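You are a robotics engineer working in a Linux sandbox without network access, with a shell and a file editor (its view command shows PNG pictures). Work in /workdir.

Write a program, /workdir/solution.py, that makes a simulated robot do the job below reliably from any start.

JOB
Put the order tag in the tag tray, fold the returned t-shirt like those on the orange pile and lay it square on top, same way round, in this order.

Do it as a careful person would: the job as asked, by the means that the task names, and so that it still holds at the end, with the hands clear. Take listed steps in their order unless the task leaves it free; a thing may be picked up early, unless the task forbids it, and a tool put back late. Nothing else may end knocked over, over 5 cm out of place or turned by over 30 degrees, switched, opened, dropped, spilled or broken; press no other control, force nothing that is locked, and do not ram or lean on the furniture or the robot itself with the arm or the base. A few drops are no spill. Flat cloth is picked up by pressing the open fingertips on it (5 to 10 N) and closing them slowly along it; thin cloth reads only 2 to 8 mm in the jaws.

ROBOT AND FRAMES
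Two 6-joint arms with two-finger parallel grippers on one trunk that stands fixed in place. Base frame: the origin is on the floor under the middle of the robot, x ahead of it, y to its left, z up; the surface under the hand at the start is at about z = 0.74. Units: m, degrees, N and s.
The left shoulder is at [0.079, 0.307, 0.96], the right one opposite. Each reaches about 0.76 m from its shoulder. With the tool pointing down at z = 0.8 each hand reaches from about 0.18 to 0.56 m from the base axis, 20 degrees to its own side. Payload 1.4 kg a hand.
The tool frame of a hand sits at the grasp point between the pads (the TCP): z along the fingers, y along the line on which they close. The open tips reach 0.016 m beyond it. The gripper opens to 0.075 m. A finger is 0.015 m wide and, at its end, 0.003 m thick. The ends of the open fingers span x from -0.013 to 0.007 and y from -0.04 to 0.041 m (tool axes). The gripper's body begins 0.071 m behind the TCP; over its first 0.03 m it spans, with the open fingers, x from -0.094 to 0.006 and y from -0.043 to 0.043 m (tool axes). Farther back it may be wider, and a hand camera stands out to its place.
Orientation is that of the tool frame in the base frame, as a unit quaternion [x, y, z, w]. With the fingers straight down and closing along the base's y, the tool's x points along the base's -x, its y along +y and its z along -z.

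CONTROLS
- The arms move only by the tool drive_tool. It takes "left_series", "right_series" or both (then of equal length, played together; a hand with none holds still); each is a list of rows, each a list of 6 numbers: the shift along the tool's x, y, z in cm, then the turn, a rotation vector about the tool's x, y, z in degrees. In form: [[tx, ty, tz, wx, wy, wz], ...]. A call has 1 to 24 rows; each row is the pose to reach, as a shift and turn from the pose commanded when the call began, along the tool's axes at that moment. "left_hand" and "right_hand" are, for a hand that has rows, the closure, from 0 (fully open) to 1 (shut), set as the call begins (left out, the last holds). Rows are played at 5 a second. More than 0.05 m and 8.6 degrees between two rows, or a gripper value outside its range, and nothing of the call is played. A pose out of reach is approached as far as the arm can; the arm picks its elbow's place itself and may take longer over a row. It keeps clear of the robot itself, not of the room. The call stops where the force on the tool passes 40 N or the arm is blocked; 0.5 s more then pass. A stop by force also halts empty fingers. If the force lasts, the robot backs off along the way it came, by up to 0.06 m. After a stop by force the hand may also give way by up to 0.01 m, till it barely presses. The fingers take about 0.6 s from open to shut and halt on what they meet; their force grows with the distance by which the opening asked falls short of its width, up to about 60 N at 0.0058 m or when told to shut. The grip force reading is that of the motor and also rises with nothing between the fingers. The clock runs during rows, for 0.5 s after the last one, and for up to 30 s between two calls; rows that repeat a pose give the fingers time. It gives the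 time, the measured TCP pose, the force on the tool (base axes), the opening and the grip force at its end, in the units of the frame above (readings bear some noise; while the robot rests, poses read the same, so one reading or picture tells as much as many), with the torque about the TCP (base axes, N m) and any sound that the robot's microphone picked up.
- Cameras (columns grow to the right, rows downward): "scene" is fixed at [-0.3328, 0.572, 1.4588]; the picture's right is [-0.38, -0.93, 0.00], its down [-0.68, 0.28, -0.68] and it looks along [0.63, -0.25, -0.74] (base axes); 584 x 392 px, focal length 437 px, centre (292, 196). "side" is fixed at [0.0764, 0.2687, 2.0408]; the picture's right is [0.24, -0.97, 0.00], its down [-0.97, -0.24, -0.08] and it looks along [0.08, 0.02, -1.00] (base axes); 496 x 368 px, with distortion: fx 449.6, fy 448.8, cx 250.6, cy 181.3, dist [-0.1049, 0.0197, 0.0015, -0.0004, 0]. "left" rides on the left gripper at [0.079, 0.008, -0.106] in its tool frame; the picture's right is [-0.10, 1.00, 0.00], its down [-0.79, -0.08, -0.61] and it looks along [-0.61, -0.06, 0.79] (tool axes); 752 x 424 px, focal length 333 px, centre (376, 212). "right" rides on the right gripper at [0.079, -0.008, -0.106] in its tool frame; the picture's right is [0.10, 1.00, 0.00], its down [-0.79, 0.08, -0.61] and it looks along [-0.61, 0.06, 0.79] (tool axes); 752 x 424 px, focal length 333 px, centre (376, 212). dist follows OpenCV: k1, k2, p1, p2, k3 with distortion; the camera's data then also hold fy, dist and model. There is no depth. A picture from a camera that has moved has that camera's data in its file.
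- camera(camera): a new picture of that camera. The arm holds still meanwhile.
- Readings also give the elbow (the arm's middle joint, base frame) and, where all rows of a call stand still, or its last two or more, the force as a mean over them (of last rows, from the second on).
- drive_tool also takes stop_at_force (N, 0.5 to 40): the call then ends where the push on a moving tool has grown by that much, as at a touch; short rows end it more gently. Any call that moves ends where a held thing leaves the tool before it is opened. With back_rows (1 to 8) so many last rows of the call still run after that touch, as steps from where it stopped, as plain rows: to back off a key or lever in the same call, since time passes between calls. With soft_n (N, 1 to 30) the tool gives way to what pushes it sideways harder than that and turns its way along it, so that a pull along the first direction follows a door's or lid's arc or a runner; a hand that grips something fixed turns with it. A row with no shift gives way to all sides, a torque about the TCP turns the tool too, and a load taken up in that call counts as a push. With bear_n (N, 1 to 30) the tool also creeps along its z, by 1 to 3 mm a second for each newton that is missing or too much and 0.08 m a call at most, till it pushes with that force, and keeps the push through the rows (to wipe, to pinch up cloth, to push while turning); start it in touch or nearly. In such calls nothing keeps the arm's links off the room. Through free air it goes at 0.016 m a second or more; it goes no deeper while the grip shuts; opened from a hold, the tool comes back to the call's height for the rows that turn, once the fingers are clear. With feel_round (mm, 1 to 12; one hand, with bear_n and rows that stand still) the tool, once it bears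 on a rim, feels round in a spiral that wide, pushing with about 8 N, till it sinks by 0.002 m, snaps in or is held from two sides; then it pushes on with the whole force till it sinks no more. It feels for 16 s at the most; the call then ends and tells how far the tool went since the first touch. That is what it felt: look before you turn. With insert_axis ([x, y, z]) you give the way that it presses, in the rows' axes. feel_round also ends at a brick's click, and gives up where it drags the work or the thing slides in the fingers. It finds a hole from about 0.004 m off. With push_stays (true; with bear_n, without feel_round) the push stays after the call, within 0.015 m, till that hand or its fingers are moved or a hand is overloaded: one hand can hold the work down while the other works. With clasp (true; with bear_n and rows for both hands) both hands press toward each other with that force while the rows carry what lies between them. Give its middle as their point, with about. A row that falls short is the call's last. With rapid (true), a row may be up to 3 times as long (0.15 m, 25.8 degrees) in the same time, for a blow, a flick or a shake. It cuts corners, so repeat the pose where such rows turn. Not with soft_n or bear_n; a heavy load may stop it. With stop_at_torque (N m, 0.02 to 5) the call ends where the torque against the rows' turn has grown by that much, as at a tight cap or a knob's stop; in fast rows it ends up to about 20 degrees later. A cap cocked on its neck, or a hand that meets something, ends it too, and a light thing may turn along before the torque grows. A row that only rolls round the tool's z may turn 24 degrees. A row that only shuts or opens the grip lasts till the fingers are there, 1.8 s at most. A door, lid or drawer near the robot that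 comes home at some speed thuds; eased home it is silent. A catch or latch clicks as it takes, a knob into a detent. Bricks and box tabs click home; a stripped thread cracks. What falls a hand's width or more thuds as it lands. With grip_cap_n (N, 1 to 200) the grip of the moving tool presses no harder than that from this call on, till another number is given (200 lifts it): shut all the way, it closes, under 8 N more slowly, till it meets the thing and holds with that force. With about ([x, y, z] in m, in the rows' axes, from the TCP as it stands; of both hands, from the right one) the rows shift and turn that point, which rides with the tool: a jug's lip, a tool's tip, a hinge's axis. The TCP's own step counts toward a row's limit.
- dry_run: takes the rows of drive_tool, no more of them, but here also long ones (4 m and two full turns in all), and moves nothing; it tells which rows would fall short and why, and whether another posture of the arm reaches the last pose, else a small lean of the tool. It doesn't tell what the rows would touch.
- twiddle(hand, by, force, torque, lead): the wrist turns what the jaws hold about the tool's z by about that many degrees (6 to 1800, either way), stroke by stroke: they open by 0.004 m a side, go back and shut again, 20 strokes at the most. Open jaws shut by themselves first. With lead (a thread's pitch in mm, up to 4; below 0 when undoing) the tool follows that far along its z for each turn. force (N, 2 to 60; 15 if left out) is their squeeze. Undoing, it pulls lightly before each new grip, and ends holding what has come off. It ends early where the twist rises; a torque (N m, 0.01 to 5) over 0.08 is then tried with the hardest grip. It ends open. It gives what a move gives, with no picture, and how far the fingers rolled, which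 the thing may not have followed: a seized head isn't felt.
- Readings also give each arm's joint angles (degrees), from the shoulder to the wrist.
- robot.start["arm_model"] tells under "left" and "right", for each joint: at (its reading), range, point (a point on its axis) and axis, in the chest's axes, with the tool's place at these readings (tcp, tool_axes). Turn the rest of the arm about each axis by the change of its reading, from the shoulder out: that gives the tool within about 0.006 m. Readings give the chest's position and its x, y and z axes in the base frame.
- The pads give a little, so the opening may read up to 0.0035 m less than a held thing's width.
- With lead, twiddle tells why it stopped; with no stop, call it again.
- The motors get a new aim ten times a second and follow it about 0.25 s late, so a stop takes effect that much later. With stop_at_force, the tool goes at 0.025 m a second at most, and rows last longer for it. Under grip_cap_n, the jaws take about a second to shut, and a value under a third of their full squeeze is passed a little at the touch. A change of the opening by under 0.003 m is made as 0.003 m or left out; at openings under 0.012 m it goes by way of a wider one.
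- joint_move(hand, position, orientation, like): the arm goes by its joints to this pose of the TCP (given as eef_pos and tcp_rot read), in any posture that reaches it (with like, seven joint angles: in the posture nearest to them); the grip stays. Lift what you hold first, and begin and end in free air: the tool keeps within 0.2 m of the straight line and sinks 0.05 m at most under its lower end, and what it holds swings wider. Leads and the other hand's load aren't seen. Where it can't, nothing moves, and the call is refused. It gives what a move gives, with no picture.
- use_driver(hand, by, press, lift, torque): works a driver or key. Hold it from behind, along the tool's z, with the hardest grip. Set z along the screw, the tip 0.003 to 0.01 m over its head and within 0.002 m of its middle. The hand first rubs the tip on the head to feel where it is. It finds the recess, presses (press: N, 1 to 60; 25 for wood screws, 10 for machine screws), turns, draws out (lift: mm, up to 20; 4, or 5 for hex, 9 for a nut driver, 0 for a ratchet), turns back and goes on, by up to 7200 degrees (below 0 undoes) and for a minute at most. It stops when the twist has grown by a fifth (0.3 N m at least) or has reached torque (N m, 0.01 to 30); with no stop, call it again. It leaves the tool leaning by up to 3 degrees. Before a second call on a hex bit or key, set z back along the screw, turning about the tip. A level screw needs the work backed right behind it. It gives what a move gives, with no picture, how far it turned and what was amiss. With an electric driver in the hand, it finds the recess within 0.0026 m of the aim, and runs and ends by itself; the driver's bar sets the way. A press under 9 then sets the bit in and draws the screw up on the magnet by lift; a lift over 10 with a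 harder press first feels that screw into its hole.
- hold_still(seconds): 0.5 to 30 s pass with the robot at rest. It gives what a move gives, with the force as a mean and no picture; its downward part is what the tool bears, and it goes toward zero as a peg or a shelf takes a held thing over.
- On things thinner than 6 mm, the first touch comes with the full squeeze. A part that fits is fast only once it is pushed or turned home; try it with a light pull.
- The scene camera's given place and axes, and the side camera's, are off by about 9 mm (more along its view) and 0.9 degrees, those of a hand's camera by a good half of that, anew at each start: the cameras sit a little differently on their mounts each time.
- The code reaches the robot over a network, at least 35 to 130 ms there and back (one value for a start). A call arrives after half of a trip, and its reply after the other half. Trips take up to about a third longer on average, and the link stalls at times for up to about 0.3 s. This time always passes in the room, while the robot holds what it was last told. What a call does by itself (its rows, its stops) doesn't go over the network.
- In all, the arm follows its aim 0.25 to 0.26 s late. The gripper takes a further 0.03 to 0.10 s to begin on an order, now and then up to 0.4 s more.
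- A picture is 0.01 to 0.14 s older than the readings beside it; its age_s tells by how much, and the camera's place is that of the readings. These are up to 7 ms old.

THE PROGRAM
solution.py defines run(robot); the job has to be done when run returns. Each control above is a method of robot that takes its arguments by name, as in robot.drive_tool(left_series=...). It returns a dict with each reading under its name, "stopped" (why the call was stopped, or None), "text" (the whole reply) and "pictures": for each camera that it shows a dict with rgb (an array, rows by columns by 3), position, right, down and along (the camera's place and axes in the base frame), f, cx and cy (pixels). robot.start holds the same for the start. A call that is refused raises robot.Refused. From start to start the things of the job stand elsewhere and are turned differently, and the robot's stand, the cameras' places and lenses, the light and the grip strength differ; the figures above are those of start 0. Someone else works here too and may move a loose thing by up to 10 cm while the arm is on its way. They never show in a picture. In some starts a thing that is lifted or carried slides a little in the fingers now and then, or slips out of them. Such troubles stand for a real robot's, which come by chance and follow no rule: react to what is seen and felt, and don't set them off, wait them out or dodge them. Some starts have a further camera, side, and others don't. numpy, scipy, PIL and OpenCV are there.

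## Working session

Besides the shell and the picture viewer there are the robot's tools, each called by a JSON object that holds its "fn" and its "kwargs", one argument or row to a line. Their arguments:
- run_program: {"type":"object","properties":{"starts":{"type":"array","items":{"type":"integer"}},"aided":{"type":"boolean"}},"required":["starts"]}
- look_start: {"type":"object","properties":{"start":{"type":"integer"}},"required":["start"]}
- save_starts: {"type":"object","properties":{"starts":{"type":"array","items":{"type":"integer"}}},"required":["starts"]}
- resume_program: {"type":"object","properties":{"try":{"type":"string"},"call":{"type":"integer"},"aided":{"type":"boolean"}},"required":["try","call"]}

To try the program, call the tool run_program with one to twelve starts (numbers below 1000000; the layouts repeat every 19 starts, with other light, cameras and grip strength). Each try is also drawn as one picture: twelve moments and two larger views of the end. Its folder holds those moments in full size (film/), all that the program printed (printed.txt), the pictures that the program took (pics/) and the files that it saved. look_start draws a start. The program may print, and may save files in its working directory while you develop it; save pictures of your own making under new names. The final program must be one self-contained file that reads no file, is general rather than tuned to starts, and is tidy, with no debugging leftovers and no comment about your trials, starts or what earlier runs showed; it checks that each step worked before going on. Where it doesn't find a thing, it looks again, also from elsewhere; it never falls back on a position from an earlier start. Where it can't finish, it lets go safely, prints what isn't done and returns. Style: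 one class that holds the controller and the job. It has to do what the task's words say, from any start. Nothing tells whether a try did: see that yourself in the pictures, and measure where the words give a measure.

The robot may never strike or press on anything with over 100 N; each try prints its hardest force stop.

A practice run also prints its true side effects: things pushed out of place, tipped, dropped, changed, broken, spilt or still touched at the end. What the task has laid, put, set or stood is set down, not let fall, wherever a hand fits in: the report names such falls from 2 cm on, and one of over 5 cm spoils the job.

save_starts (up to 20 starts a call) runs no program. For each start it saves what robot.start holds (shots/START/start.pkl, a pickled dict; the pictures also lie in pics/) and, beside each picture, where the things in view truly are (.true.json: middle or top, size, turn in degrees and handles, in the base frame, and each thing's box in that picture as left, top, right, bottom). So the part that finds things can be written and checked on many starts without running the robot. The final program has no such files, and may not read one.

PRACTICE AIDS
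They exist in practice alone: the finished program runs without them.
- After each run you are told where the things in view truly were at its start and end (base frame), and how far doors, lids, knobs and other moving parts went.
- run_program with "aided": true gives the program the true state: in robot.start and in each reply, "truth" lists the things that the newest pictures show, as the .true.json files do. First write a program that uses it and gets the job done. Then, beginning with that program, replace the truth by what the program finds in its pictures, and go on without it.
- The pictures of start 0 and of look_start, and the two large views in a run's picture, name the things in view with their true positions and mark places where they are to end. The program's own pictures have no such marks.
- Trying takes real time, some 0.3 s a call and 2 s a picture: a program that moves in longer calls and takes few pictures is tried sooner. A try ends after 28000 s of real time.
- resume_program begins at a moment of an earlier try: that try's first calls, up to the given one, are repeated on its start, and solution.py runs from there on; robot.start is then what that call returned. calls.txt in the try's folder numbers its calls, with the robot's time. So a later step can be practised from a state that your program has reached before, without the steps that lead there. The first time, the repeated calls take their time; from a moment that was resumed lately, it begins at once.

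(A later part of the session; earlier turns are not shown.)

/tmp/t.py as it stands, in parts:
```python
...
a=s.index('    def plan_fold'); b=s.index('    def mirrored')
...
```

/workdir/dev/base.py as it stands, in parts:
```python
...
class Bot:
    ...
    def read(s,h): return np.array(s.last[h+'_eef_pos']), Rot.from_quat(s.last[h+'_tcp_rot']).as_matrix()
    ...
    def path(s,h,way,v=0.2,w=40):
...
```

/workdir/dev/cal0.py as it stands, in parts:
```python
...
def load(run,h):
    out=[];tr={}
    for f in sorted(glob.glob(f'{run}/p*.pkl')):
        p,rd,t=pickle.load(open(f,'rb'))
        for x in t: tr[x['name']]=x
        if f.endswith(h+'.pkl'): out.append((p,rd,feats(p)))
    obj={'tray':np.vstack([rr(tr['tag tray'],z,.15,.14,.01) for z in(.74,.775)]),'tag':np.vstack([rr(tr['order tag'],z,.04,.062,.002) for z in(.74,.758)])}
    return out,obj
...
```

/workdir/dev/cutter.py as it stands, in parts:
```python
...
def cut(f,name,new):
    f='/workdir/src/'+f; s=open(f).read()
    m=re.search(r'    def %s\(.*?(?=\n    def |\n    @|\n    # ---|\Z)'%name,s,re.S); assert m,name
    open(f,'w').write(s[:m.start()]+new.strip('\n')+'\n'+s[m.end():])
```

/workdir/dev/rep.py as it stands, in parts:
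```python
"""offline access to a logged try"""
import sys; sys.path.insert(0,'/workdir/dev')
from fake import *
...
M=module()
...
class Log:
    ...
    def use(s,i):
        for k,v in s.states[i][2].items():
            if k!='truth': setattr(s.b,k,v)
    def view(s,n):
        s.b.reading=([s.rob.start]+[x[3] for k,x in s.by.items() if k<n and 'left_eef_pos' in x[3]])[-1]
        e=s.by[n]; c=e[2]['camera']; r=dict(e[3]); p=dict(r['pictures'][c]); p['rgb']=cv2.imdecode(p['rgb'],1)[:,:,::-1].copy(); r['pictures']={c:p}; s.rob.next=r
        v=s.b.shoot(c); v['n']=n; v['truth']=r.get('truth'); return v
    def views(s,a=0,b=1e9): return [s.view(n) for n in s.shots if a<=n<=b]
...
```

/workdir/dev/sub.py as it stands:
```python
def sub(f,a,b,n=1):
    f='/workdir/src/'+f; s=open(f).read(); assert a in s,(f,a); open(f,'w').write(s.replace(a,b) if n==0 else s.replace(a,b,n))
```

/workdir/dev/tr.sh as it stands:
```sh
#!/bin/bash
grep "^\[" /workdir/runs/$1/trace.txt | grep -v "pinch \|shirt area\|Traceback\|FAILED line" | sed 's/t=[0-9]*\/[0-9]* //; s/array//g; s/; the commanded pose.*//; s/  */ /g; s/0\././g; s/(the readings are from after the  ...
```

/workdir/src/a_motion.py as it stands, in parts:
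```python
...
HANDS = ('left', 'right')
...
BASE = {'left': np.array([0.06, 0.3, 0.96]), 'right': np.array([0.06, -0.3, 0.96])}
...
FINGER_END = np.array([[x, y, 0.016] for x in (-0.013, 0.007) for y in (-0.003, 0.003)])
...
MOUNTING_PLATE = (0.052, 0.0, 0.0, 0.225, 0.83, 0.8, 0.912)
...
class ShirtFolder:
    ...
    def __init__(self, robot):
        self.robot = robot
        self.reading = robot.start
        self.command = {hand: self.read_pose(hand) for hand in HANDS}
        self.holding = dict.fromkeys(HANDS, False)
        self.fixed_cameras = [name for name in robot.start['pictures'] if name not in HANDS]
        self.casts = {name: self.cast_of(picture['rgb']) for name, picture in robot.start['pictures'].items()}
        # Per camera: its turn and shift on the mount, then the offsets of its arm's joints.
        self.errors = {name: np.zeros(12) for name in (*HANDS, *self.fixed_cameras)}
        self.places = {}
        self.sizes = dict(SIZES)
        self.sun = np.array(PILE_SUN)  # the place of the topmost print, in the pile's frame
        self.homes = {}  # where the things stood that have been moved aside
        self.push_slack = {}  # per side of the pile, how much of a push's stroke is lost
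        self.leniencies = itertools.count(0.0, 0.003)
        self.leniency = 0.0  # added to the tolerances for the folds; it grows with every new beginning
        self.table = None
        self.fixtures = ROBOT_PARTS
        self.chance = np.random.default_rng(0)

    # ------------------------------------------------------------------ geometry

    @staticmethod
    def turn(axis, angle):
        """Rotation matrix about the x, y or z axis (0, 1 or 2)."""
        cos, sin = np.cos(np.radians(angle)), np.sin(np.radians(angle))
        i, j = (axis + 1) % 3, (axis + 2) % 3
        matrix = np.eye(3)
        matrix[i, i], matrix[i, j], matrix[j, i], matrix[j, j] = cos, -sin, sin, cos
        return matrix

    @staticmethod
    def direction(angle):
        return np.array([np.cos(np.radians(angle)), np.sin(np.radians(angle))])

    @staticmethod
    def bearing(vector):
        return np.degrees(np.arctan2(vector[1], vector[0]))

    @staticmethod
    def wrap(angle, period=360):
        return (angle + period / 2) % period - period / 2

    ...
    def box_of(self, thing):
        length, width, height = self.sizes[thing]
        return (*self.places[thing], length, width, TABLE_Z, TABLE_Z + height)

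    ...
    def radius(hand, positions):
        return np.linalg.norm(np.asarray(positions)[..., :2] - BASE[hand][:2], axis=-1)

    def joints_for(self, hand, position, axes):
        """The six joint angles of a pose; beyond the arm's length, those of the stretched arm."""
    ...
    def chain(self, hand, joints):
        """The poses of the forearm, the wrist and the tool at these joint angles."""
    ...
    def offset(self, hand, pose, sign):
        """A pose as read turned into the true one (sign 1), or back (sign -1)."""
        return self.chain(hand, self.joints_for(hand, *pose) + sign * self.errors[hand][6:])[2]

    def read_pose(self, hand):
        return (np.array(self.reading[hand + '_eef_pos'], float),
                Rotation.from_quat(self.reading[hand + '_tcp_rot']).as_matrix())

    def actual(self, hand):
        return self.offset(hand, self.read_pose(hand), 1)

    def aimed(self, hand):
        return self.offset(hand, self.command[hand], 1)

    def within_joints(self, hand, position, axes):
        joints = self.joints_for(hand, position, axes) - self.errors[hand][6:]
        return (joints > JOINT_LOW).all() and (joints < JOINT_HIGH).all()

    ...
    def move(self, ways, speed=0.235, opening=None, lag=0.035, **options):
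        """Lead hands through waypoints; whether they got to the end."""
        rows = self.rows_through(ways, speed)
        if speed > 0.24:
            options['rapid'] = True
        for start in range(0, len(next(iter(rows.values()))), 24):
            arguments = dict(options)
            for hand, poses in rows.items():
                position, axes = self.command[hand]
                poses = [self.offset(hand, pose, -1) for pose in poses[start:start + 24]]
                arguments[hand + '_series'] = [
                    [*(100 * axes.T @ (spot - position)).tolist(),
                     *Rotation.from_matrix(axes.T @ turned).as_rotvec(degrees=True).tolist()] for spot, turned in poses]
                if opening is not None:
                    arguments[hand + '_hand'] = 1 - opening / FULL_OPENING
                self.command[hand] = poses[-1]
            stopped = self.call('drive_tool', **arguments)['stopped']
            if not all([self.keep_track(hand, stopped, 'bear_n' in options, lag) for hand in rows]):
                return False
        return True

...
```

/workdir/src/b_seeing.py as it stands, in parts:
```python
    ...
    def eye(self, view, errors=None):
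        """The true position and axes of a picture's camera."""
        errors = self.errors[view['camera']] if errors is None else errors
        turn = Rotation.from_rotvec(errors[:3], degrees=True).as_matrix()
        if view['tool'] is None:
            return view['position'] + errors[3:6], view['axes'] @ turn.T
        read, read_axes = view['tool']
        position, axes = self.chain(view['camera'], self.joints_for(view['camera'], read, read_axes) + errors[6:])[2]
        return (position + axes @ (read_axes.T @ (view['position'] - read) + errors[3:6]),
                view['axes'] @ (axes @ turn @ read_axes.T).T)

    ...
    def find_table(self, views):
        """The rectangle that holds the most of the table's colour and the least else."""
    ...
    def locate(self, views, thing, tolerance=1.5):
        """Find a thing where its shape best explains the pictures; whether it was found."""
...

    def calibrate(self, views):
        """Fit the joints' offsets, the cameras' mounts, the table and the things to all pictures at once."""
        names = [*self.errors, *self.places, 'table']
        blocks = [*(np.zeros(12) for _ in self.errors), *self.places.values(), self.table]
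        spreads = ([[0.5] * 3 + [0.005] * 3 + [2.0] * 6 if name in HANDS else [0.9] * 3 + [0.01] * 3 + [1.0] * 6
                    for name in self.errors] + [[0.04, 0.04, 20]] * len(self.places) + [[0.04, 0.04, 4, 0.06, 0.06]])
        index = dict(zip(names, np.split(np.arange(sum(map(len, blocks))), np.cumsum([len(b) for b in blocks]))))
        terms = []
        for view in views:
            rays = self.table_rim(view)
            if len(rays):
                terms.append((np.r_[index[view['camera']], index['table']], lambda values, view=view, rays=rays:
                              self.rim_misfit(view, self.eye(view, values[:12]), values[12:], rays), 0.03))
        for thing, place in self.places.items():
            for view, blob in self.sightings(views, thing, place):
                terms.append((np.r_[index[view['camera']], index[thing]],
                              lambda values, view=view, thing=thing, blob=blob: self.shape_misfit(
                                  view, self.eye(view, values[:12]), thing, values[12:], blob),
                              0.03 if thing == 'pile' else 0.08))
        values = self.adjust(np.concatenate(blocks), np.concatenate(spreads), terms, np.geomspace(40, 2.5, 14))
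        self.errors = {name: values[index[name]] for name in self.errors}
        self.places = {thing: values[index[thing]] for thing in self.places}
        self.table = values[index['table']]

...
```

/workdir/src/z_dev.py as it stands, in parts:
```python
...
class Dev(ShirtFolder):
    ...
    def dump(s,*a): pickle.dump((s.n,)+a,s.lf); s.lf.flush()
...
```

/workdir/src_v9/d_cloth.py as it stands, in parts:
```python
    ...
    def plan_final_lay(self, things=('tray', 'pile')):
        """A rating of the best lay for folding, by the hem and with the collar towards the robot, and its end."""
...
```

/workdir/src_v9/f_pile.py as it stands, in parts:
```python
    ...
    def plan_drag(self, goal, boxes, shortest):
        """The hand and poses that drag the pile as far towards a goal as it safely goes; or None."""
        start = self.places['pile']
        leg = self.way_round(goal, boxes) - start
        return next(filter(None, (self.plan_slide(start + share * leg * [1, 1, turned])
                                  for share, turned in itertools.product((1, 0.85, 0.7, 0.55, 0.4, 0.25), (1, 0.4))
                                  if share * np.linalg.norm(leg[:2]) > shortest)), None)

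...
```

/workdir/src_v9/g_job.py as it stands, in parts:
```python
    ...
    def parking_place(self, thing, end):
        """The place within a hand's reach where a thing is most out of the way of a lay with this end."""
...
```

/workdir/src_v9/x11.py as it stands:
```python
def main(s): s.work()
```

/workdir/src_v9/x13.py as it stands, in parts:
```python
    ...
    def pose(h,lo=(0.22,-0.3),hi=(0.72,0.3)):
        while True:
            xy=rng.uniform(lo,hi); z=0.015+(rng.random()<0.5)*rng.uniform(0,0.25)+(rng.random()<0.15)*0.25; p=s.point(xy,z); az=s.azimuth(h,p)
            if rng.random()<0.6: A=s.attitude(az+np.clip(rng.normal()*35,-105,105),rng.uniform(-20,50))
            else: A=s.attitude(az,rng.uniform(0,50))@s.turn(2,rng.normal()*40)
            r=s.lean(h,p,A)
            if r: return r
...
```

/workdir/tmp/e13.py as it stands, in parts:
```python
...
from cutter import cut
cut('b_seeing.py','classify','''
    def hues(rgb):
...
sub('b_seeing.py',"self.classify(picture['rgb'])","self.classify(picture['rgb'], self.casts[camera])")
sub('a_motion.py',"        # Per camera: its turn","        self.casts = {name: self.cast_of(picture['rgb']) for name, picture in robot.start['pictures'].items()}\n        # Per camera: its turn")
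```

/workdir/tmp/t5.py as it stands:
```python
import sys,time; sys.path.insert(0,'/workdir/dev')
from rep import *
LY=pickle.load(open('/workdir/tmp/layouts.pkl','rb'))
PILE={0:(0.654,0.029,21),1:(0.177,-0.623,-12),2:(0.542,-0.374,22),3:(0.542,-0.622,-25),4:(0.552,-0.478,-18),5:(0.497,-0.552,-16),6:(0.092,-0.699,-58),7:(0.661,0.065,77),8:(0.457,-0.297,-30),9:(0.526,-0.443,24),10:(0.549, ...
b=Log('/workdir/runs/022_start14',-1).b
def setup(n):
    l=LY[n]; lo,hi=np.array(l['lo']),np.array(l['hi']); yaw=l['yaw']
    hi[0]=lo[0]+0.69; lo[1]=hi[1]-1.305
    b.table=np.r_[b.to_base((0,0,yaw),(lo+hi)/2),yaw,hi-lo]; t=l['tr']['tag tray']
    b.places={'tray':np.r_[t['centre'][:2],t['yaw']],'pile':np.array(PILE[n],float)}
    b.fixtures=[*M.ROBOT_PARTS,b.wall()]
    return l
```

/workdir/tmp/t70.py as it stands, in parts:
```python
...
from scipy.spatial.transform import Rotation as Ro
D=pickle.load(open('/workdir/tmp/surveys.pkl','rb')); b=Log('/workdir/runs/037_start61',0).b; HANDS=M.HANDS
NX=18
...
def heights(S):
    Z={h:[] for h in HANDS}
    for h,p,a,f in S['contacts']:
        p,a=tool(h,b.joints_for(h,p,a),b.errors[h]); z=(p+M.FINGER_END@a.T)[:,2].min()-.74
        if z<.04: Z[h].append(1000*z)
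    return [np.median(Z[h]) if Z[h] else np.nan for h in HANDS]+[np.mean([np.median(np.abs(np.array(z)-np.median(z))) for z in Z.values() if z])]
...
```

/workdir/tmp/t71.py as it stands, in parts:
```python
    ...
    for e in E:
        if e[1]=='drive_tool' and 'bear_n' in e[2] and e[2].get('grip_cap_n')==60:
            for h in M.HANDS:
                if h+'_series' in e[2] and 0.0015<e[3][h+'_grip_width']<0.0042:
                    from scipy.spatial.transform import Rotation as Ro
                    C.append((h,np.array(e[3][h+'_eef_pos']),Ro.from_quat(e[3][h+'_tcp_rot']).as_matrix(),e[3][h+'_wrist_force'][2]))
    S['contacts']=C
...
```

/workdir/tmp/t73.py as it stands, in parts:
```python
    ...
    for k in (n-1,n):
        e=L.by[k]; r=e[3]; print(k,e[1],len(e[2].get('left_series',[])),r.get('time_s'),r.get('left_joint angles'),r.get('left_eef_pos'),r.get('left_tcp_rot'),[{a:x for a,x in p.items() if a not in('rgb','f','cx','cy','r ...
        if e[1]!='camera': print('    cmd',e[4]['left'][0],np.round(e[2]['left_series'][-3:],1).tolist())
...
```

```bash
cd /workdir; grep -n "self.offset\|errors\[" src/[a-i]_*.py; cat > tmp/e14.py <<'E'
import sys; sys.path.insert(0,'/workdir/dev')
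from sub import sub
from cutter import cut
sub('a_motion.py','''        # Per camera: its turn and shift on the mount, then the offsets of its arm's joints.
        self.errors = {name: np.zeros(12) for name in (*HANDS, *self.fixed_cameras)}
''','''        self.errors = {name: np.zeros(len(self.doubts(name))) for name in (*HANDS, *self.fixed_cameras)}
''')
cut('a_motion.py','offset','''
    def true_pose(self, hand, pose, errors):
        """Where the tool truly is at a pose as read."""
        position, axes = self.chain(hand, self.joints_for(hand, *pose) + errors[6:12])[2]
        tilt = self.turn(0, errors[15]) @ self.turn(1, errors[16])
        return BASE[hand] + errors[12:15] + tilt @ (position - BASE[hand]), tilt @ axes

    def readings_for(self, hand, position, axes):
        """What the joints read when the tool truly is at a pose."""
        errors = self.errors[hand]
        back = self.turn(1, -errors[16]) @ self.turn(0, -errors[15])
        return self.joints_for(hand, BASE[hand] + back @ (position - BASE[hand] - errors[12:15]), back @ axes) - errors[6:12]
''')
sub('a_motion.py','self.offset(hand, self.read_pose(hand), 1)','self.true_pose(hand, self.read_pose(hand), self.errors[hand])')
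sub('a_motion.py','self.offset(hand, self.command[hand], 1)','self.true_pose(hand, self.command[hand], self.errors[hand])')
sub('a_motion.py','self.joints_for(hand, position, axes) - self.errors[hand][6:]','self.readings_for(hand, position, axes)')
sub('a_motion.py','self.offset(hand, pose, -1)','self.chain(hand, self.readings_for(hand, *pose))[2]')
sub('b_seeing.py',"self.chain(view['camera'], self.joints_for(view['camera'], read, read_axes) + errors[6:])[2]","self.true_pose(view['camera'], view['tool'], errors)")
sub('b_seeing.py','''    def calibrate(self, views):
        """Fit the joints' offsets, the cameras' mounts, the table and the things to all pictures at once."""
        names = [*self.errors, *self.places, 'table']
        blocks = [*(np.zeros(12) for _ in self.errors), *self.places.values(), self.table]
        spreads = ([[0.5] * 3 + [0.005] * 3 + [2.0] * 6 if name in HANDS else [0.9] * 3 + [0.01] * 3 + [1.0] * 6
                    for name in self.errors] + [[0.04, 0.04, 20]] * len(self.places) + [[0.04, 0.04, 4, 0.06, 0.06]])
''','''    @staticmethod
    def doubts(camera):
        """Likely errors of a camera's turn and place; on a hand also of the joints, and of the base's place and tilt."""
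        if camera in HANDS:
            return [0.5] * 3 + [0.005] * 3 + [2.0] * 6 + [0.01, 0.01, 0.003, 1.0, 1.0]
        return [0.9] * 3 + [0.01] * 3

    def calibrate(self, views):
        """Fit the errors of the arms and cameras, the table and the things to all pictures at once."""
        names = [*self.errors, *self.places, 'table']
        blocks = [*map(np.zeros_like, self.errors.values()), *self.places.values(), self.table]
        spreads = [*map(self.doubts, self.errors), *[[0.04, 0.04, 20]] * len(self.places), [0.04, 0.04, 4, 0.06, 0.06]]
''')
sub('b_seeing.py','self.eye(view, values[:12]), values[12:], rays)','self.eye(view, values[:-5]), values[-5:], rays)')
sub('b_seeing.py','self.eye(view, values[:12]), thing, values[12:], blob)','self.eye(view, values[:-3]), thing, values[-3:], blob)')
E
python tmp/e14.py; python - <<'E'
s=open('/workdir/dev/rep.py').read()
s=s.replace("            if k!='truth': setattr(s.b,k,v)\n","            if k!='truth': setattr(s.b,k,v)\n        s.b.errors={k:np.r_[v,np.zeros(17)][:17] for k,v in s.b.errors.items()}\n")
open('/workdir/dev/rep.py','w').write(s)
E
./mk.sh src/x11.py; cat > tmp/t74.py <<'E'
"""replay the whole survey offline on logged pictures"""
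import sys,time; sys.path.insert(0,'/workdir/dev')
from rep import *
for d in sys.argv[1:]:
    L=Log('/workdir/runs/'+d); b=L.b; V=L.views(0,L.states[0][0]); n=len(b.fixed_cameras)+8; t0=time.time()
    b.find_table(V[:n])
    for t in('tray','tag'): b.locate(V[:n],t,8)
    b.calibrate(V[:n]); b.locate(V[:n],'pile',4); first={k:np.round(v,3) for k,v in b.places.items()}
    for tol in(5,2):
        for t in M.SIZES: b.locate(V,t,tol)
        b.calibrate(V)
    print(d,b.table,[np.round(1000*(b.places[k][:2]-L.truth[t]['centre'][:2])).astype(int).tolist() for k,t in(('tray','tag tray'),('tag','order tag'),('pile','folded orange t-shirt'))],round(b.wrap(b.places['pile'][2]-L.truth['folded orange t-shirt']['yaw']-90)),round(time.time()-t0),flush=True)
    pickle.dump((b.errors,b.places,b.table),open(f'/workdir/tmp/recal_{d}.pkl','wb'))
E
cd dev; export OMP_NUM_THREADS=1; python ../tmp/t74.py 037_start{57,58,59,60,61,62} 036_start{38,39,46} > ../tmp/o1.txt & python ../tmp/t74.py 037_start{63,64,66,68,70,75} 036_start{44,45,53} > ../tmp/o2.txt; wait; cat ../tmp/o1.txt ../tmp/o2.txt
```

```text
src/a_motion.py:211:        return self.chain(hand, self.joints_for(hand, *pose) + sign * self.errors[hand][6:])[2]
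src/a_motion.py:218:        return self.offset(hand, self.read_pose(hand), 1)
src/a_motion.py:221:        return self.offset(hand, self.command[hand], 1)
src/a_motion.py:224:        joints = self.joints_for(hand, position, axes) - self.errors[hand][6:]
src/a_motion.py:326:                poses = [self.offset(hand, pose, -1) for pose in poses[start:start + 24]]
src/b_seeing.py:49:        errors = self.errors[view['camera']] if errors is None else errors
src/b_seeing.py:50:        turn = Rotation.from_rotvec(errors[:3], degrees=True).as_matrix()
src/b_seeing.py:52:            return view['position'] + errors[3:6], view['axes'] @ turn.T
src/b_seeing.py:54:        position, axes = self.chain(view['camera'], self.joints_for(view['camera'], read, read_axes) + errors[6:])[2]
src/b_seeing.py:55:        return (position + axes @ (read_axes.T @ (view['position'] - read) + errors[3:6]),
037_start57 [  0.487   0.341 -45.07    1.312   0.702] [[7, 6], [3, 5], [-1, -6]] -1 18
037_start58 [  0.405  -0.488 -44.221   0.709   1.323] [[5, -2], [0, -2], [-12, -13]] -2 21
037_start59 [ 0.529 -0.095  0.322  0.7    1.311] [[-1, 10], [-5, 9], [-5, -2]] 0 22
037_start60 [ 0.625 -0.212 -0.161  0.704  1.319] [[1, -4], [-4, -7], [-13, -15]] 0 21
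037_start61 [ 0.581 -0.143 -0.189  0.701  1.313] [[6, 13], [3, 13], [-8, 6]] -1 17
037_start62 [ 0.578 -0.248 -0.034  0.706  1.319] [[-2, 10], [-4, 3], [-11, -2]] -1 15
036_start38 [ 0.489  0.338 44.584  0.701  1.311] [[10, 5], [7, 4], [-1, -10]] -1 17
036_start39 [ 0.4   -0.48  45.447  1.314  0.706] [[-1, 3], [-6, 4], [-12, -7]] 0 17
036_start46 [ 0.58  -0.05   0.321  0.7    1.315] [[2, 6], [0, 3], [-7, 0]] -1 22
037_start63 [  0.407  -0.546 -44.819   0.701   1.324] [[9, 10], [3, 8], [-10, 8]] -1 17
037_start64 [  0.477   0.335 -45.443   1.31    0.7  ] [[-3, 3], [-5, 1], [5, -11]] 0 18
037_start66 [ 0.632 -0.144  0.324  0.703  1.31 ] [[7, 11], [2, 10], [-2, -2]] -2 20
037_start68 [ 0.572 -0.259 -0.398  0.702  1.318] [[-2, -2], [-7, -3], [-12, -13]] 0 22
037_start70 [ 0.583 -0.146  0.258  0.704  1.314] [[5, 9], [0, 9], [-3, -1]] -1 17
037_start75 [ 0.633 -0.192  0.526  0.702  1.317] [[4, 14], [1, 12], [-1, -3]] -3 17
036_start44 [  0.41   -0.55  -45.086   0.699   1.317] [[12, 4], [4, 3], [-6, 7]] -1 16
036_start45 [  0.479   0.329 -45.627   1.312   0.7  ] [[-1, -2], [-3, -4], [8, -19]] 0 14
036_start53 [ 0.52  -0.202 -0.002  0.702  1.316] [[-8, 3], [-10, -2], [-17, -4]] 0 17
```

```bash
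cd /workdir; cat > tmp/t75.py <<'E'
import sys,time; sys.path.insert(0,'/workdir/dev')
from rep import *
from scipy.spatial.transform import Rotation as Ro
D=pickle.load(open('/workdir/tmp/surveys.pkl','rb'))
for d in sys.argv[1:]:
    L=Log('/workdir/runs/'+d); b=L.b; b.errors,b.places,b.table=pickle.load(open(f'/workdir/tmp/recal_{d}.pkl','rb'))
    def z(h,p,a): p,a=b.true_pose(h,(p,a),b.errors[h]); return 1000*((p+M.FINGER_END@a.T)[:,2].min()-.74)
    zr=lambda h,r:z(h,np.array(r[h+'_eef_pos']),Ro.from_quat(r[h+'_tcp_rot']).as_matrix())
    Z={h:np.median([z(h,p,a) for g,p,a,f in D[d]['contacts'] if g==h]) for h in M.HANDS}; print(d,Z)
    def piles(n):
        for k in range(n,n+9):
            T=sorted([t for t in L.by.get(k,[0]*3+[{}])[3].get('truth') or [] if t['name'].startswith('folded')],key=lambda t:-t['centre'][2])
            if len(T)==3 and L.by[k][1]=='camera': return [int(1000*np.linalg.norm(np.subtract(T[i]['centre'][:2],T[i+1]['centre'][:2]))) for i in(0,1)]
    out=[]
    for n,e in L.by.items():
        if e[1]!='drive_tool' or 'bear_n' in e[2] or n-1 not in L.by or L.by[n-1][1]!='drive_tool': continue
        hs=[h for h in M.HANDS if h+'_series' in e[2]]
        if len(hs)!=1: continue
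        h=hs[0]; r=e[3]; p=L.by[n-1][3]
        if r[h+'_grip_width']<0.0008 and zr(h,p)<20 and zr(h,r)<20 and (np.linalg.norm(np.subtract(r[h+'_eef_pos'],p[h+'_eef_pos'])[:2])>.02 or r['stopped']):
            out.append(f"{h[0]} r{b.radius(h,r[h+'_eef_pos']):.2f} z{zr(h,p)-Z[h]:.0f}>{zr(h,r)-Z[h]:.0f}{' STOP' if r['stopped'] else ''} {piles(n)}")
    print('   '+'; '.join(out[:26]))
E
cd dev; OMP_NUM_THREADS=1 python ../tmp/t75.py 037_start{57,59,60,64,68,70,75} 036_start{46,53}
```

```text
037_start57 {'left': np.float64(6.12242549919978), 'right': np.float64(-2.906762211948577)}
   r r0.61 z12>8 [8, 3]; l r0.61 z-2>-0 STOP [8, 3]; l r0.62 z-2>-0 STOP [8, 3]; l r0.62 z-1>0 STOP [8, 3]; l r0.62 z-1>-1 STOP [8, 3]; l r0.62 z-1>-1 STOP [8, 3]; l r0.61 z-1>-0 STOP [8, 3]; l r0.62 z-1>-1 STOP [7, 2]; l r0.62 z-1>-0 STOP [7, 2]; l r0.62 z-2>-0 STOP [7, 2]; l r0.62 z-1>-0 STOP [7, 2]; l r0.62 z-2>0 STOP [7, 2]; l r0.62 z-0>0 STOP [7, 2]; l r0.62 z-2>-1 STOP [7, 2]; l r0.62 z-1>-0 STOP [7, 2]; l r0.62 z-1>-0 STOP [7, 2]; l r0.62 z-1>-0 STOP [7, 2]; l r0.62 z-1>1 STOP [7, 2]; l r0.62 z-2>-0 STOP [7, 2]; l r0.62 z-2>-0 STOP [7, 2]; l r0.63 z-1>-0 STOP [7, 2]; l r0.62 z-1>1 STOP [7, 2]; l r0.62 z-1>-0 STOP [7, 2]; l r0.62 z-2>-0 STOP [7, 2]; l r0.62 z-2>-0 STOP [7, 2]; l r0.62 z-1>-0 STOP [7, 2]
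037_start59 {'left': np.float64(-2.5396013829420694), 'right': np.float64(-0.11270000070418007)}
   r r0.43 z12>12 [9, 0]; r r0.49 z14>15 [10, 14]; r r0.48 z12>11 [9, 3]; r r0.52 z12>16 [14, 5]; r r0.47 z12>16 [15, 22]; r r0.47 z10>12 [12, 9]; r r0.45 z13>12 [14, 7]; r r0.46 z11>9 [9, 7]; r r0.45 z13>11 [8, 7]; r r0.48 z11>14 [12, 11]; r r0.43 z12>11 [10, 8]; r r0.48 z10>10 [5, 7]; r r0.42 z13>10 [6, 6]; r r0.38 z10>8 [6, 6]; r r0.43 z12>8 [7, 5]; r r0.43 z12>8 [6, 5]; r r0.37 z11>11 [5, 5]; r r0.27 z9>7 [5, 5]; r r0.32 z9>8 [6, 4]; r r0.33 z9>8 [6, 4]; l r0.37 z8>7 [7, 4]; l r0.45 z6>14 [5, 3]; l r0.53 z8>15 [7, 2]; r r0.41 z10>9 [7, 2]; r r0.39 z11>11 [8, 1]; r r0.40 z11>9 [8, 1]
037_start60 {'left': np.float64(0.2884360483524917), 'right': np.float64(3.695848085354392)}
   r r0.51 z3>4 [11, 8]; r r0.48 z5>3 [11, 8]; r r0.48 z6>1 [14, 8]; r r0.51 z5>2 [10, 6]; r r0.39 z4>3 [10, 6]; r r0.41 z5>2 [9, 6]; r r0.35 z5>4 [10, 6]; r r0.37 z5>5 [11, 6]; l r0.42 z5>6 [11, 6]; l r0.50 z7>5 [11, 4]; r r0.40 z5>-0 [12, 4]; r r0.40 z5>2 [12, 3]; r r0.48 z4>1 [12, 1]; r r0.47 z6>2 [12, 1]; r r0.48 z7>1 [13, 0]; r r0.43 z4>10 [15, 0]; r r0.52 z4>1 [14, 0]; r r0.59 z4>2 [9, 0]
037_start64 {'left': np.float64(-1.1416997577147203), 'right': np.float64(-1.3751128617726094)}
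   r r0.65 z8>12 [9, 4]; l r0.56 z4>-0 [9, 4]; r r0.67 z8>15 [9, 6]; l r0.61 z3>0 [8, 7]; r r0.66 z9>17 [9, 25]; l r0.60 z5>1 [9, 14]; l r0.61 z5>-0 [8, 7]; r r0.67 z8>17 [9, 30]; l r0.55 z3>2 [8, 25]; l r0.55 z3>1 [8, 21]; l r0.62 z5>0 [8, 8]; r r0.66 z9>16 [8, 26]; l r0.61 z4>0 [7, 8]; r r0.67 z10>14 [7, 16]; l r0.62 z6>1 [8, 5]; r r0.67 z9>16 [7, 35]
037_start68 {'left': np.float64(1.7871246028599574), 'right': np.float64(1.1314498617029378)}
   r r0.37 z3>3 [8, 7]; r r0.35 z3>1 [9, 9]; r r0.33 z4>3 [8, 7]; r r0.36 z5>4 [8, 9]; l r0.40 z3>3 [12, 9]; l r0.47 z3>3 [12, 6]; l r0.55 z3>0 [12, 4]; r r0.41 z5>2 [11, 4]; r r0.46 z5>1 [10, 1]; r r0.42 z5>1 [10, 1]; r r0.50 z4>1 [13, 0]; r r0.48 z5>-0 [7, 0]; r r0.42 z0>1 [6, 1]
037_start70 {'left': np.float64(-1.8490707082021718), 'right': np.float64(-1.7542392700703457)}
   r r0.47 z6>9 [12, 7]; r r0.54 z8>10 [17, 5]; r r0.53 z8>6 [16, 5]; r r0.50 z7>7 [17, 4]; r r0.28 z7>5 [17, 4]; r r0.32 z9>5 [18, 4]; l r0.44 z7>6 [17, 3]; r r0.33 z8>7 [13, 3]; r r0.29 z7>8 [14, 2]; r r0.33 z7>6 [16, 2]; l r0.36 z5>7 [12, 2]; l r0.44 z8>6 [14, 3]; l r0.52 z6>16 [13, 1]; r r0.39 z6>6 [12, 0]; r r0.43 z7>9 [11, 0]; r r0.50 z8>6 [13, 0]; r r0.53 z9>9 [11, 0]; r r0.60 z8>9 [12, 0]; r r0.52 z9>5 [13, 0]
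037_start75 {'left': np.float64(-2.092288422957167), 'right': np.float64(0.6172708990134224)}
   r r0.34 z7>4 [10, 5]; r r0.38 z8>8 [12, 8]; r r0.43 z8>7 [12, 7]; l r0.37 z9>11 [11, 5]; r r0.43 z8>9 [7, 5]; l r0.39 z9>13 [7, 10]; l r0.47 z9>15 [7, 8]; l r0.55 z9>18 [7, 7]; r r0.41 z8>4 [7, 6]; r r0.43 z8>7 [9, 5]; r r0.45 z8>7 [7, 3]; r r0.47 z10>8 [7, 2]; r r0.50 z11>13 [8, 1]; r r0.45 z8>9 [11, 2]
036_start46 {'left': np.float64(-1.024954847935744), 'right': np.float64(-0.7582795923951613)}
   
036_start53 {'left': np.float64(-0.3656480351509339), 'right': np.float64(-1.0522632457659054)}
   l r0.40 z1>1 [21, 6]; l r0.38 z2>1 [17, 5]; r r0.35 z7>7 [20, 6]; l r0.34 z2>-1 [13, 3]; r r0.36 z8>6 [13, 3]; l r0.40 z1>1 [12, 5]; l r0.48 z1>2 [11, 3]; l r0.56 z2>1 [13, 2]; r r0.35 z5>3 [11, 3]; r r0.38 z6>6 [12, 2]; r r0.37 z7>7 [11, 2]; r r0.45 z7>8 [17, 1]; r r0.50 z9>6 [10, 2]; r r0.52 z5>4 [15, 1]; r r0.50 z9>4 [12, 1]; r r0.51 z8>5 [12, 1]; r r0.47 z7>5 [13, 1]; r r0.46 z3>4 [14, 1]; r r0.43 z8>2 [12, 1]; r r0.37 z9>11 [12, 1]; r r0.47 z4>3 [13, 1]; r r0.41 z8>1 [13, 1]; r r0.45 z9>3 [11, 1]; r r0.55 z9>5 [13, 1]; r r0.50 z7>4 [14, 1]; r r0.51 z5>4 [14, 1]
```

```bash
cd /workdir; dev/tr.sh 037_start64 200 | sed -n 3,30p; cat > tmp/t76.py <<'E'
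import sys,time; sys.path.insert(0,'/workdir/dev')
from rep import *
from scipy.spatial.transform import Rotation as Ro
for d,lo,hi in(('037_start64',100,260),('037_start75',780,1200)):
  L=Log('/workdir/runs/'+d); b=L.b
  for n,e in L.by.items():
    if e[1]!='drive_tool' or not lo<n<hi or n-1 not in L.by or L.by[n-1][1]!='drive_tool': continue
    hs=[h for h in M.HANDS if h+'_series' in e[2]]; h=hs[0]; r=e[3]; p=L.by[n-1][3]
    if len(hs)==1 and r[h+'_grip_width']<0.0008 and r[h+'_eef_pos'][2]<.775 and p[h+'_eef_pos'][2]<.775 and np.linalg.norm(np.subtract(r[h+'_eef_pos'],p[h+'_eef_pos'])[:2])>.02:
        a=Ro.from_quat(r[h+'_tcp_rot']).as_matrix()
        print(n,h,'from',p[h+'_eef_pos'],'to',r[h+'_eef_pos'],'cmd',e[4][h][0],'q',np.round(b.joints_for(h,*e[4][h])),'dq',np.round(b.joints_for(h,np.array(r[h+'_eef_pos']),a)-b.joints_for(h,*e[4][h]),1),'F',r[h+'_wrist_force'])
E
cd dev; OMP_NUM_THREADS=1 python ../tmp/t76.py | sed 's/  */ /g; s/\[ /[/g'
```

```text
[77] STEP fold_and_pile
[89] pile guess [6.5600e-01 4.2000e-02 2.5618e+02] seen [6.3900e-01 4.2000e-02 7.7343e+01] [6.61e-01 6.50e-02 7.70e+01] [[1.0, -1.0, 2.0], [6.0, -5.0, -1.0]]
[101] pile to [ .4 .72 77.343]
[110] pile guess [6.3900e-01 8.2000e-02 8.4269e+01] seen [6.4000e-01 6.8000e-02 7.7855e+01] [ .662 .091 78. ] [[1.0, -9.0, 1.0], [.0, -5.0, -1.0]]
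[119] pile guess [6.4000e-01 5.4000e-02 8.4146e+01] seen [6.4700e-01 4.9000e-02 7.9569e+01] [6.69e-01 7.30e-02 8.00e+01] [[1.0, -9.0, 1.0], [-.0, -5.0, -1.0]]
[128] pile guess [ .646 .089 86.496] seen [ .647 .084 8.991] [ .667 .109 81. ] [[.0, -9.0, 1.0], [-6.0, -7.0, -1.0]]
[137] pile guess [6.4000e-01 4.0000e-02 8.0991e+01] seen [6.4100e-01 3.9000e-02 8.4032e+01] [6.62e-01 6.30e-02 8.40e+01] [[-.0, -8.0, 1.0], [-7.0, -6.0, -1.0]]
[146] pile guess [ .638 .117 82.52 ] seen [ .644 .113 8.55 ] [ .664 .138 81. ] [[.0, -9.0, 1.0], [-25.0, -1.0, 1.0]]
[155] pile guess [ .64 .093 8.55 ] seen [ .644 .09 82.086] [ .664 .114 82. ] [[.0, -9.0, 1.0], [-14.0, -8.0, .0]]
[164] pile guess [6.3800e-01 4.5000e-02 8.2086e+01] seen [6.4300e-01 4.6000e-02 8.3975e+01] [6.64e-01 7.00e-02 8.40e+01] [[-.0, -8.0, 1.0], [-7.0, -6.0, .0]]
[173] pile guess [ .64 .124 82.463] seen [ .644 .123 79.827] [ .664 .147 8. ] [[1.0, -9.0, 1.0], [-29.0, -12.0, 2.0]]
[182] pile guess [ .644 .109 85.838] seen [ .649 .115 8.371] [ .669 .139 8. ] [[-1.0, -8.0, 2.0], [-26.0, -8.0, 2.0]]
[191] pile guess [ .649 .101 86.663] seen [ .652 .105 82.761] [ .672 .129 83. ] [[-.0, -8.0, 1.0], [-21.0, -4.0, .0]]
[201] pile guess [6.4200e-01 2.5000e-02 8.2761e+01] seen [6.4700e-01 1.8000e-02 8.7468e+01] [6.69e-01 4.30e-02 8.80e+01] [[-1.0, -8.0, 1.0], [-7.0, -2.0, -1.0]]
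[210] pile guess [ .639 .096 85.956] seen [ .647 .094 87.179] [ .667 .12 87. ] [[-1.0, -8.0, 2.0], [-27.0, -3.0, .0]]
[219] pile guess [6.3800e-01 5.1000e-02 8.7463e+01] seen [6.4400e-01 4.8000e-02 9.0758e+01] [6.64e-01 7.40e-02 9.10e+01] [[-1.0, -7.0, 1.0], [-9.0, -3.0, -3.0]]
[228] pile guess [ .637 .092 9.474] seen [6.4200e-01 9.2000e-02 9.2091e+01] [ .661 .117 92. ] [[-.0, -7.0, 2.0], [-16.0, -3.0, -3.0]]
[237] pile guess [6.2700e-01 1.9000e-02 8.2712e+01] seen [6.3100e-01 1.7000e-02 8.6775e+01] [6.52e-01 4.10e-02 8.70e+01] [[-1.0, -8.0, 2.0], [-5.0, -5.0, -2.0]]
[246] pile guess [ .625 .095 92.49 ] seen [ .634 .098 89.272] [ .653 .123 9. ] [[.0, -7.0, 1.0], [-35.0, -6.0, -2.0]]
[272] drag left [.579 .11 .812] [.568 .396 .813] tilt [22, 18, 14, 14, 14] [6, 13, 19, 21, 19, 18, 18, 21, 19, 20, 18, 21, 20, 22, 22, 22, 22, 23, 22, 21, 23]
[276] pile guess [ .623 .384 84.505] seen [ .629 .383 81.216] [ .642 .406 82. ] [[-3.0, -8.0, 2.0], [-39.0, -9.0, -1.0]]
[310] drag left [.6 .357 .812] [.371 .696 .813] tilt [20, 12, 4, 2, 10] [6, 10, 19, 20, 18, 21, 20, 18, 19, 20, 20, 21, 23, 25, 22, 25, 25, 25, 24, 23, 25, 22, 23, 22, 22, 23, 23, 21, 23, 22]
[314] pile guess [ .398 .725 77.346] seen [ .399 .726 77.088] [ .403 .742 78. ] [[-4.0, -12.0, 2.0], [-48.0, -17.0, .0]]
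[314] SLID True [-.001 .006 -.254]
[326] grasp any
[342] width .397
[342] lay .397 [ .37 .35 -3. ] .25
[374] grasp ('sleeve', 'hem', False)
114 left from [0.6152, 0.2526, 0.7718] to [0.6056, 0.1955, 0.7682] cmd [0.608 0.194 0.772] q [2. 63. 72. 22. -31. 83.] dq [0.2 0.4 -0.2 0.6 0.1 -0.5] F [1.3, 1.0, -0.7]
132 left from [0.6726, 0.2584, 0.7702] to [0.6626, 0.18, 0.7678] cmd [0.663 0.177 0.772] q [-2. 67. 67. 7. -24. 78.] dq [0.2 0.4 -0.4 0.6 0.5 -0.5] F [2.1, 0.3, -1.3]
150 left from [0.6693, 0.2871, 0.771] to [0.6607, 0.2329, 0.7676] cmd [0.662 0.231 0.77 ] q [4. 67. 65. 11. -27. 72.] dq [0.2 0.1 0.1 0.3 0.3 -0.5] F [2.3, 1.8, -1.2]
159 left from [0.6667, 0.2643, 0.7713] to [0.6574, 0.1877, 0.7673] cmd [0.657 0.183 0.77 ] q [-1. 65. 71. 5. -23. 79.] dq [0.3 0.2 -0.3 0.5 0.6 -0.5] F [0.9, 1.0, -1.3]
177 left from [0.6124, 0.3079, 0.7703] to [0.61, 0.2533, 0.7698] cmd [0.611 0.252 0.772] q [8. 64. 68. 27. -33. 78.] dq [0.2 0.4 -0.4 0.6 0. -0.7] F [3.8, 1.1, -1.4]
186 left from [0.6148, 0.2995, 0.7704] to [0.6083, 0.2411, 0.7697] cmd [0.61 0.24 0.772] q [7. 63. 71. 24. -32. 80.] dq [0.1 0.2 0.1 0.2 0.1 -0.2] F [2.3, -0.1, -1.3]
195 left from [0.6718, 0.2798, 0.7719] to [0.6598, 0.1604, 0.7679] cmd [0.66 0.157 0.771] q [-4. 65. 70. 4. -21. 82.] dq [0.2 0.3 -0.1 0.4 0.5 -0.2] F [1.9, 1.0, -0.7]
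214 left from [0.6739, 0.2671, 0.7712] to [0.6606, 0.1895, 0.7683] cmd [0.661 0.186 0.772] q [-1. 63. 74. 1. -20. 83.] dq [0.2 0.3 -0.1 0.2 0.6 -0.2] F [3.0, 2.5, -0.6]
232 left from [0.6824, 0.2676, 0.7728] to [0.6686, 0.158, 0.769] cmd [0.668 0.153 0.772] q [-5. 65. 70. 2. -18. 86.] dq [0.3 0.2 -0.2 0.5 1. -0.4] F [3.4, 1.7, -0.2]
838 right from [0.3855, -0.2932, 0.7604] to [0.3788, -0.1752, 0.7592] cmd [0.38 -0.176 0.761] q [1. 36. 127. -0. 40. -21.] dq [0.3 0. 0.1 0. -0.5 0.2] F [2.0, -0.6, -1.9]
847 right from [0.3989, -0.2095, 0.7625] to [0.3826, -0.0951, 0.7642] cmd [0.384 -0.096 0.764] q [15. 36. 130. -16. 32. -43.] dq [0.3 -0.3 0.1 0.4 -0.4 -0.1] F [1.8, 0.0, -1.8]
856 right from [0.3956, -0.1286, 0.7641] to [0.379, -0.0186, 0.7651] cmd [0.381 -0.015 0.766] q [28. 39. 125. -21. 25. -56.] dq [-0.4 -0.3 0.1 1.1 0.2 1. ] F [-0.6, -1.5, 1.7]
865 left from [0.3927, 0.2195, 0.7685] to [0.3819, 0.1094, 0.7693] cmd [0.379 0.107 0.767] q [-15. 37. 117. 24. -23. 98.] dq [0.7 0.1 -0.5 0.5 -0.6 -0.9] F [1.0, 3.7, 5.1]
874 right from [0.419, -0.1277, 0.7642] to [0.4228, -0.0732, 0.7656] cmd [0.424 -0.072 0.765] q [17. 41. 119. -12. 31. -46.] dq [-0.1 -0.3 0.1 0.6 -0.1 0.4] F [0.1, -0.8, 0.4]
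921 left from [0.3476, 0.1689, 0.7655] to [0.3606, 0.0474, 0.7698] cmd [0.357 0.049 0.765] q [-27. 32. 133. -8. -17. 101.] dq [0.4 -0.3 -0.1 -0.6 -0.9 0.2] F [-1.9, 7.2, 10.6]
930 left from [0.3545, 0.1067, 0.76] to [0.3999, -0.0201, 0.7651] cmd [0.399 -0.018 0.76 ] q [-32. 42. 119. -19. -17. 69.] dq [0.1 -0.4 0.3 -1.1 -1.1 -0. ] F [-2.9, 3.3, 4.4]
939 left from [0.4057, 0.0366, 0.76] to [0.4406, -0.0977, 0.7685] cmd [0.434 -0.094 0.762] q [-38. 51. 98. -9. -13. 74.] dq [0.3 -0. -0.5 -1.3 -0.5 0.1] F [-1.6, 4.9, 5.4]
949 right from [0.4047, -0.0451, 0.7647] to [0.449, -0.1657, 0.7603] cmd [0.449 -0.169 0.762] q [34. 55. 85. 39. -42. -1.] dq [0.1 0.4 -1. 0.8 1.1 -0.9] F [0.4, 3.5, -1.3]
958 right from [0.4472, -0.1171, 0.7645] to [0.4826, -0.2434, 0.7642] cmd [0.482 -0.244 0.764] q [24. 50. 96. 21. -41. 18.] dq [-0.1 0. -0.4 0.4 0.5 -0.5] F [0.7, 2.6, -1.3]
967 right from [0.4921, -0.1927, 0.7654] to [0.5104, -0.3199, 0.7644] cmd [0.512 -0.32 0.765] q [13. 49. 100. 9. -38. 34.] dq [0. -0.1 0.1 0.4 0.3 -0.3] F [2.2, 2.2, -0.7]
976 right from [0.5154, -0.2742, 0.7668] to [0.5251, -0.395, 0.7661] cmd [0.527 -0.398 0.767] q [3. 50. 99. 4. -34. 43.] dq [0.2 0. -0.3 1.2 0.2 -1. ] F [1.6, 1.7, -2.0]
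985 right from [0.5102, -0.3512, 0.7681] to [0.5346, -0.4412, 0.7716] cmd [0.533 -0.443 0.767] q [-3. 51. 97. 2. -32. 48.] dq [0.4 -0.4 -0.2 0.2 -0.7 -0.4] F [-1.8, 2.2, 3.1]
994 right from [0.4415, -0.4127, 0.7662] to [0.468, -0.5, 0.7681] cmd [0.47 -0.502 0.768] q [-13. 41. 120. -19. -23. 64.] dq [0.3 -0.3 0.3 0.5 -0.5 -0.8] F [-2.1, 2.3, 0.3]
```

```bash
cd /workdir; sed -i "s/(('037_start64',100,260),('037_start75',780,1200))/(('037_start64',100,260),('037_start57',100,130))/; s/<.775/<.79/g; s/if len(hs)==1 and/if hs==['right'] and/" tmp/t76.py; cd dev; OMP_NUM_THREADS=1 python ../tmp/t76.py | sed 's/  */ /g; s/\[ /[/g'; cat > ../tmp/t77.py <<'E'
import sys; sys.path.insert(0,'/workdir/tmp')
from t5 import *
b.errors={k:np.zeros(17) for k in b.errors}
for n in (0,7):
    setup(n); end=b.plan_final_lay([])[1]; b.places['tray']=b.parking_place('tray',end); goal=b.parking_place('pile',end); print(n,end,b.places,goal)
    boxes=[b.box_of('tray'),(*M.MOUNTING_PLATE[:3],*np.subtract(M.MOUNTING_PLATE[3:5],.04))]
    p0=b.places['pile'].copy()-np.r_[.007*b.direction(b.places['pile'][2]),0]
    for dy in np.arange(0,.16,.02):
        b.places['pile']=p0+[0,dy,0]; d=b.plan_drag(goal,boxes,.06)
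        print(b.places['pile'],round(b.radius('left',b.places['pile']),3),d and (d[0],d[1][0][0],d[1][-1][0],[round(np.degrees(np.arccos(-p[1][2,2]))) for p in d[1]]))
E
OMP_NUM_THREADS=1 python ../tmp/t77.py
```

```text
105 right from [0.6484, -0.1147, 0.7735] to [0.6556, -0.0312, 0.7783] cmd [0.653 -0.03 0.776] q [16. 71. 57. 9. 17. -86.] dq [-0.1 -0.2 0. -0.4 -0.3 0.2] F [0.7, -1.5, 1.6]
123 right from [0.6644, -0.1068, 0.7734] to [0.6699, -0.0155, 0.7811] cmd [0.666 -0.014 0.776] q [17. 78. 43. 17. 18. -85.] dq [-0.3 -0.7 0.9 -1.5 0. 0.3] F [-4.8, -2.5, 1.3]
141 right from [0.6442, -0.1125, 0.7744] to [0.6429, 0.0164, 0.7833] cmd [0.636 0.017 0.775] q [21. 72. 56. 9. 16. -88.] dq [-0.3 -0.4 -0. -1.7 -0.2 0.1] F [0.4, -3.4, 3.6]
168 right from [0.6456, -0.1058, 0.7732] to [0.6449, 0.0259, 0.7835] cmd [0.639 0.027 0.776] q [22. 74. 52. 11. 15. -89.] dq [-0.2 -0.5 0.1 -1.4 -0.1 0.5] F [-4.3, -3.7, 4.2]
205 right from [0.6637, -0.132, 0.7772] to [0.654, -0.002, 0.7858] cmd [0.648 -0.001 0.778] q [19. 74. 50. 20. 17. -112.] dq [-0.3 -0.6 0.6 -2. 0. 0.2] F [-2.4, -2.5, 3.6]
223 right from [0.6678, -0.1015, 0.7786] to [0.6614, -0.0072, 0.7838] cmd [0.655 -0.005 0.778] q [17. 76. 50. 14. 23. -109.] dq [-0.4 -0.2 0.2 -1.9 0.1 -0. ] F [4.0, -1.5, 0.4]
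241 right from [0.6488, -0.1341, 0.7772] to [0.6563, 0.0024, 0.7855] cmd [0.651 0.001 0.777] q [19. 77. 43. 25. 19. -109.] dq [-0.1 -0.5 0.4 -1.9 0.4 0.3] F [-4.6, -2.4, 2.3]
118 right from [0.6347, -0.1246, 0.7696] to [0.5965, -0.0156, 0.7647] cmd [0.595 -0.011 0.766] q [17. 70. 63. 16. 29. -96.] dq [-0.5 0.3 -0.5 0.3 0.3 0.8] F [2.6, -0.1, 0.2]
0 [  0.64   0.11 -25.  ] {'tray': array([  0.163,   0.573, -45.   ]), 'pile': array([ 0.654,  0.029, 21.   ])} [ 0.46  0.64 21.  ]
[ 0.647  0.026 21.   ] 0.648 None
[ 0.647  0.046 21.   ] 0.64 None
[ 0.647  0.066 21.   ] 0.632 None
[ 0.647  0.086 21.   ] 0.625 None
[ 0.647  0.106 21.   ] 0.619 None
[ 0.647  0.126 21.   ] 0.613 None
[ 0.647  0.146 21.   ] 0.607 None
[ 0.647  0.166 21.   ] 0.602 ('left', array([0.577, 0.14 , 0.812]), array([0.395, 0.615, 0.813]), [22, 4, 0, 0, 0])
7 [  0.64   0.11 -25.  ] {'tray': array([  0.163,   0.573, -45.   ]), 'pile': array([ 0.661,  0.065, 77.   ])} [ 0.44  0.68 77.  ]
[ 0.659  0.058 77.   ] 0.646 None
[ 0.659  0.078 77.   ] 0.639 None
[ 0.659  0.098 77.   ] 0.632 None
[ 0.659  0.118 77.   ] 0.626 None
[ 0.659  0.138 77.   ] 0.621 None
[ 0.659  0.158 77.   ] 0.616 None
[ 0.659  0.178 77.   ] 0.612 None
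[ 0.659  0.198 77.   ] 0.608 None
```

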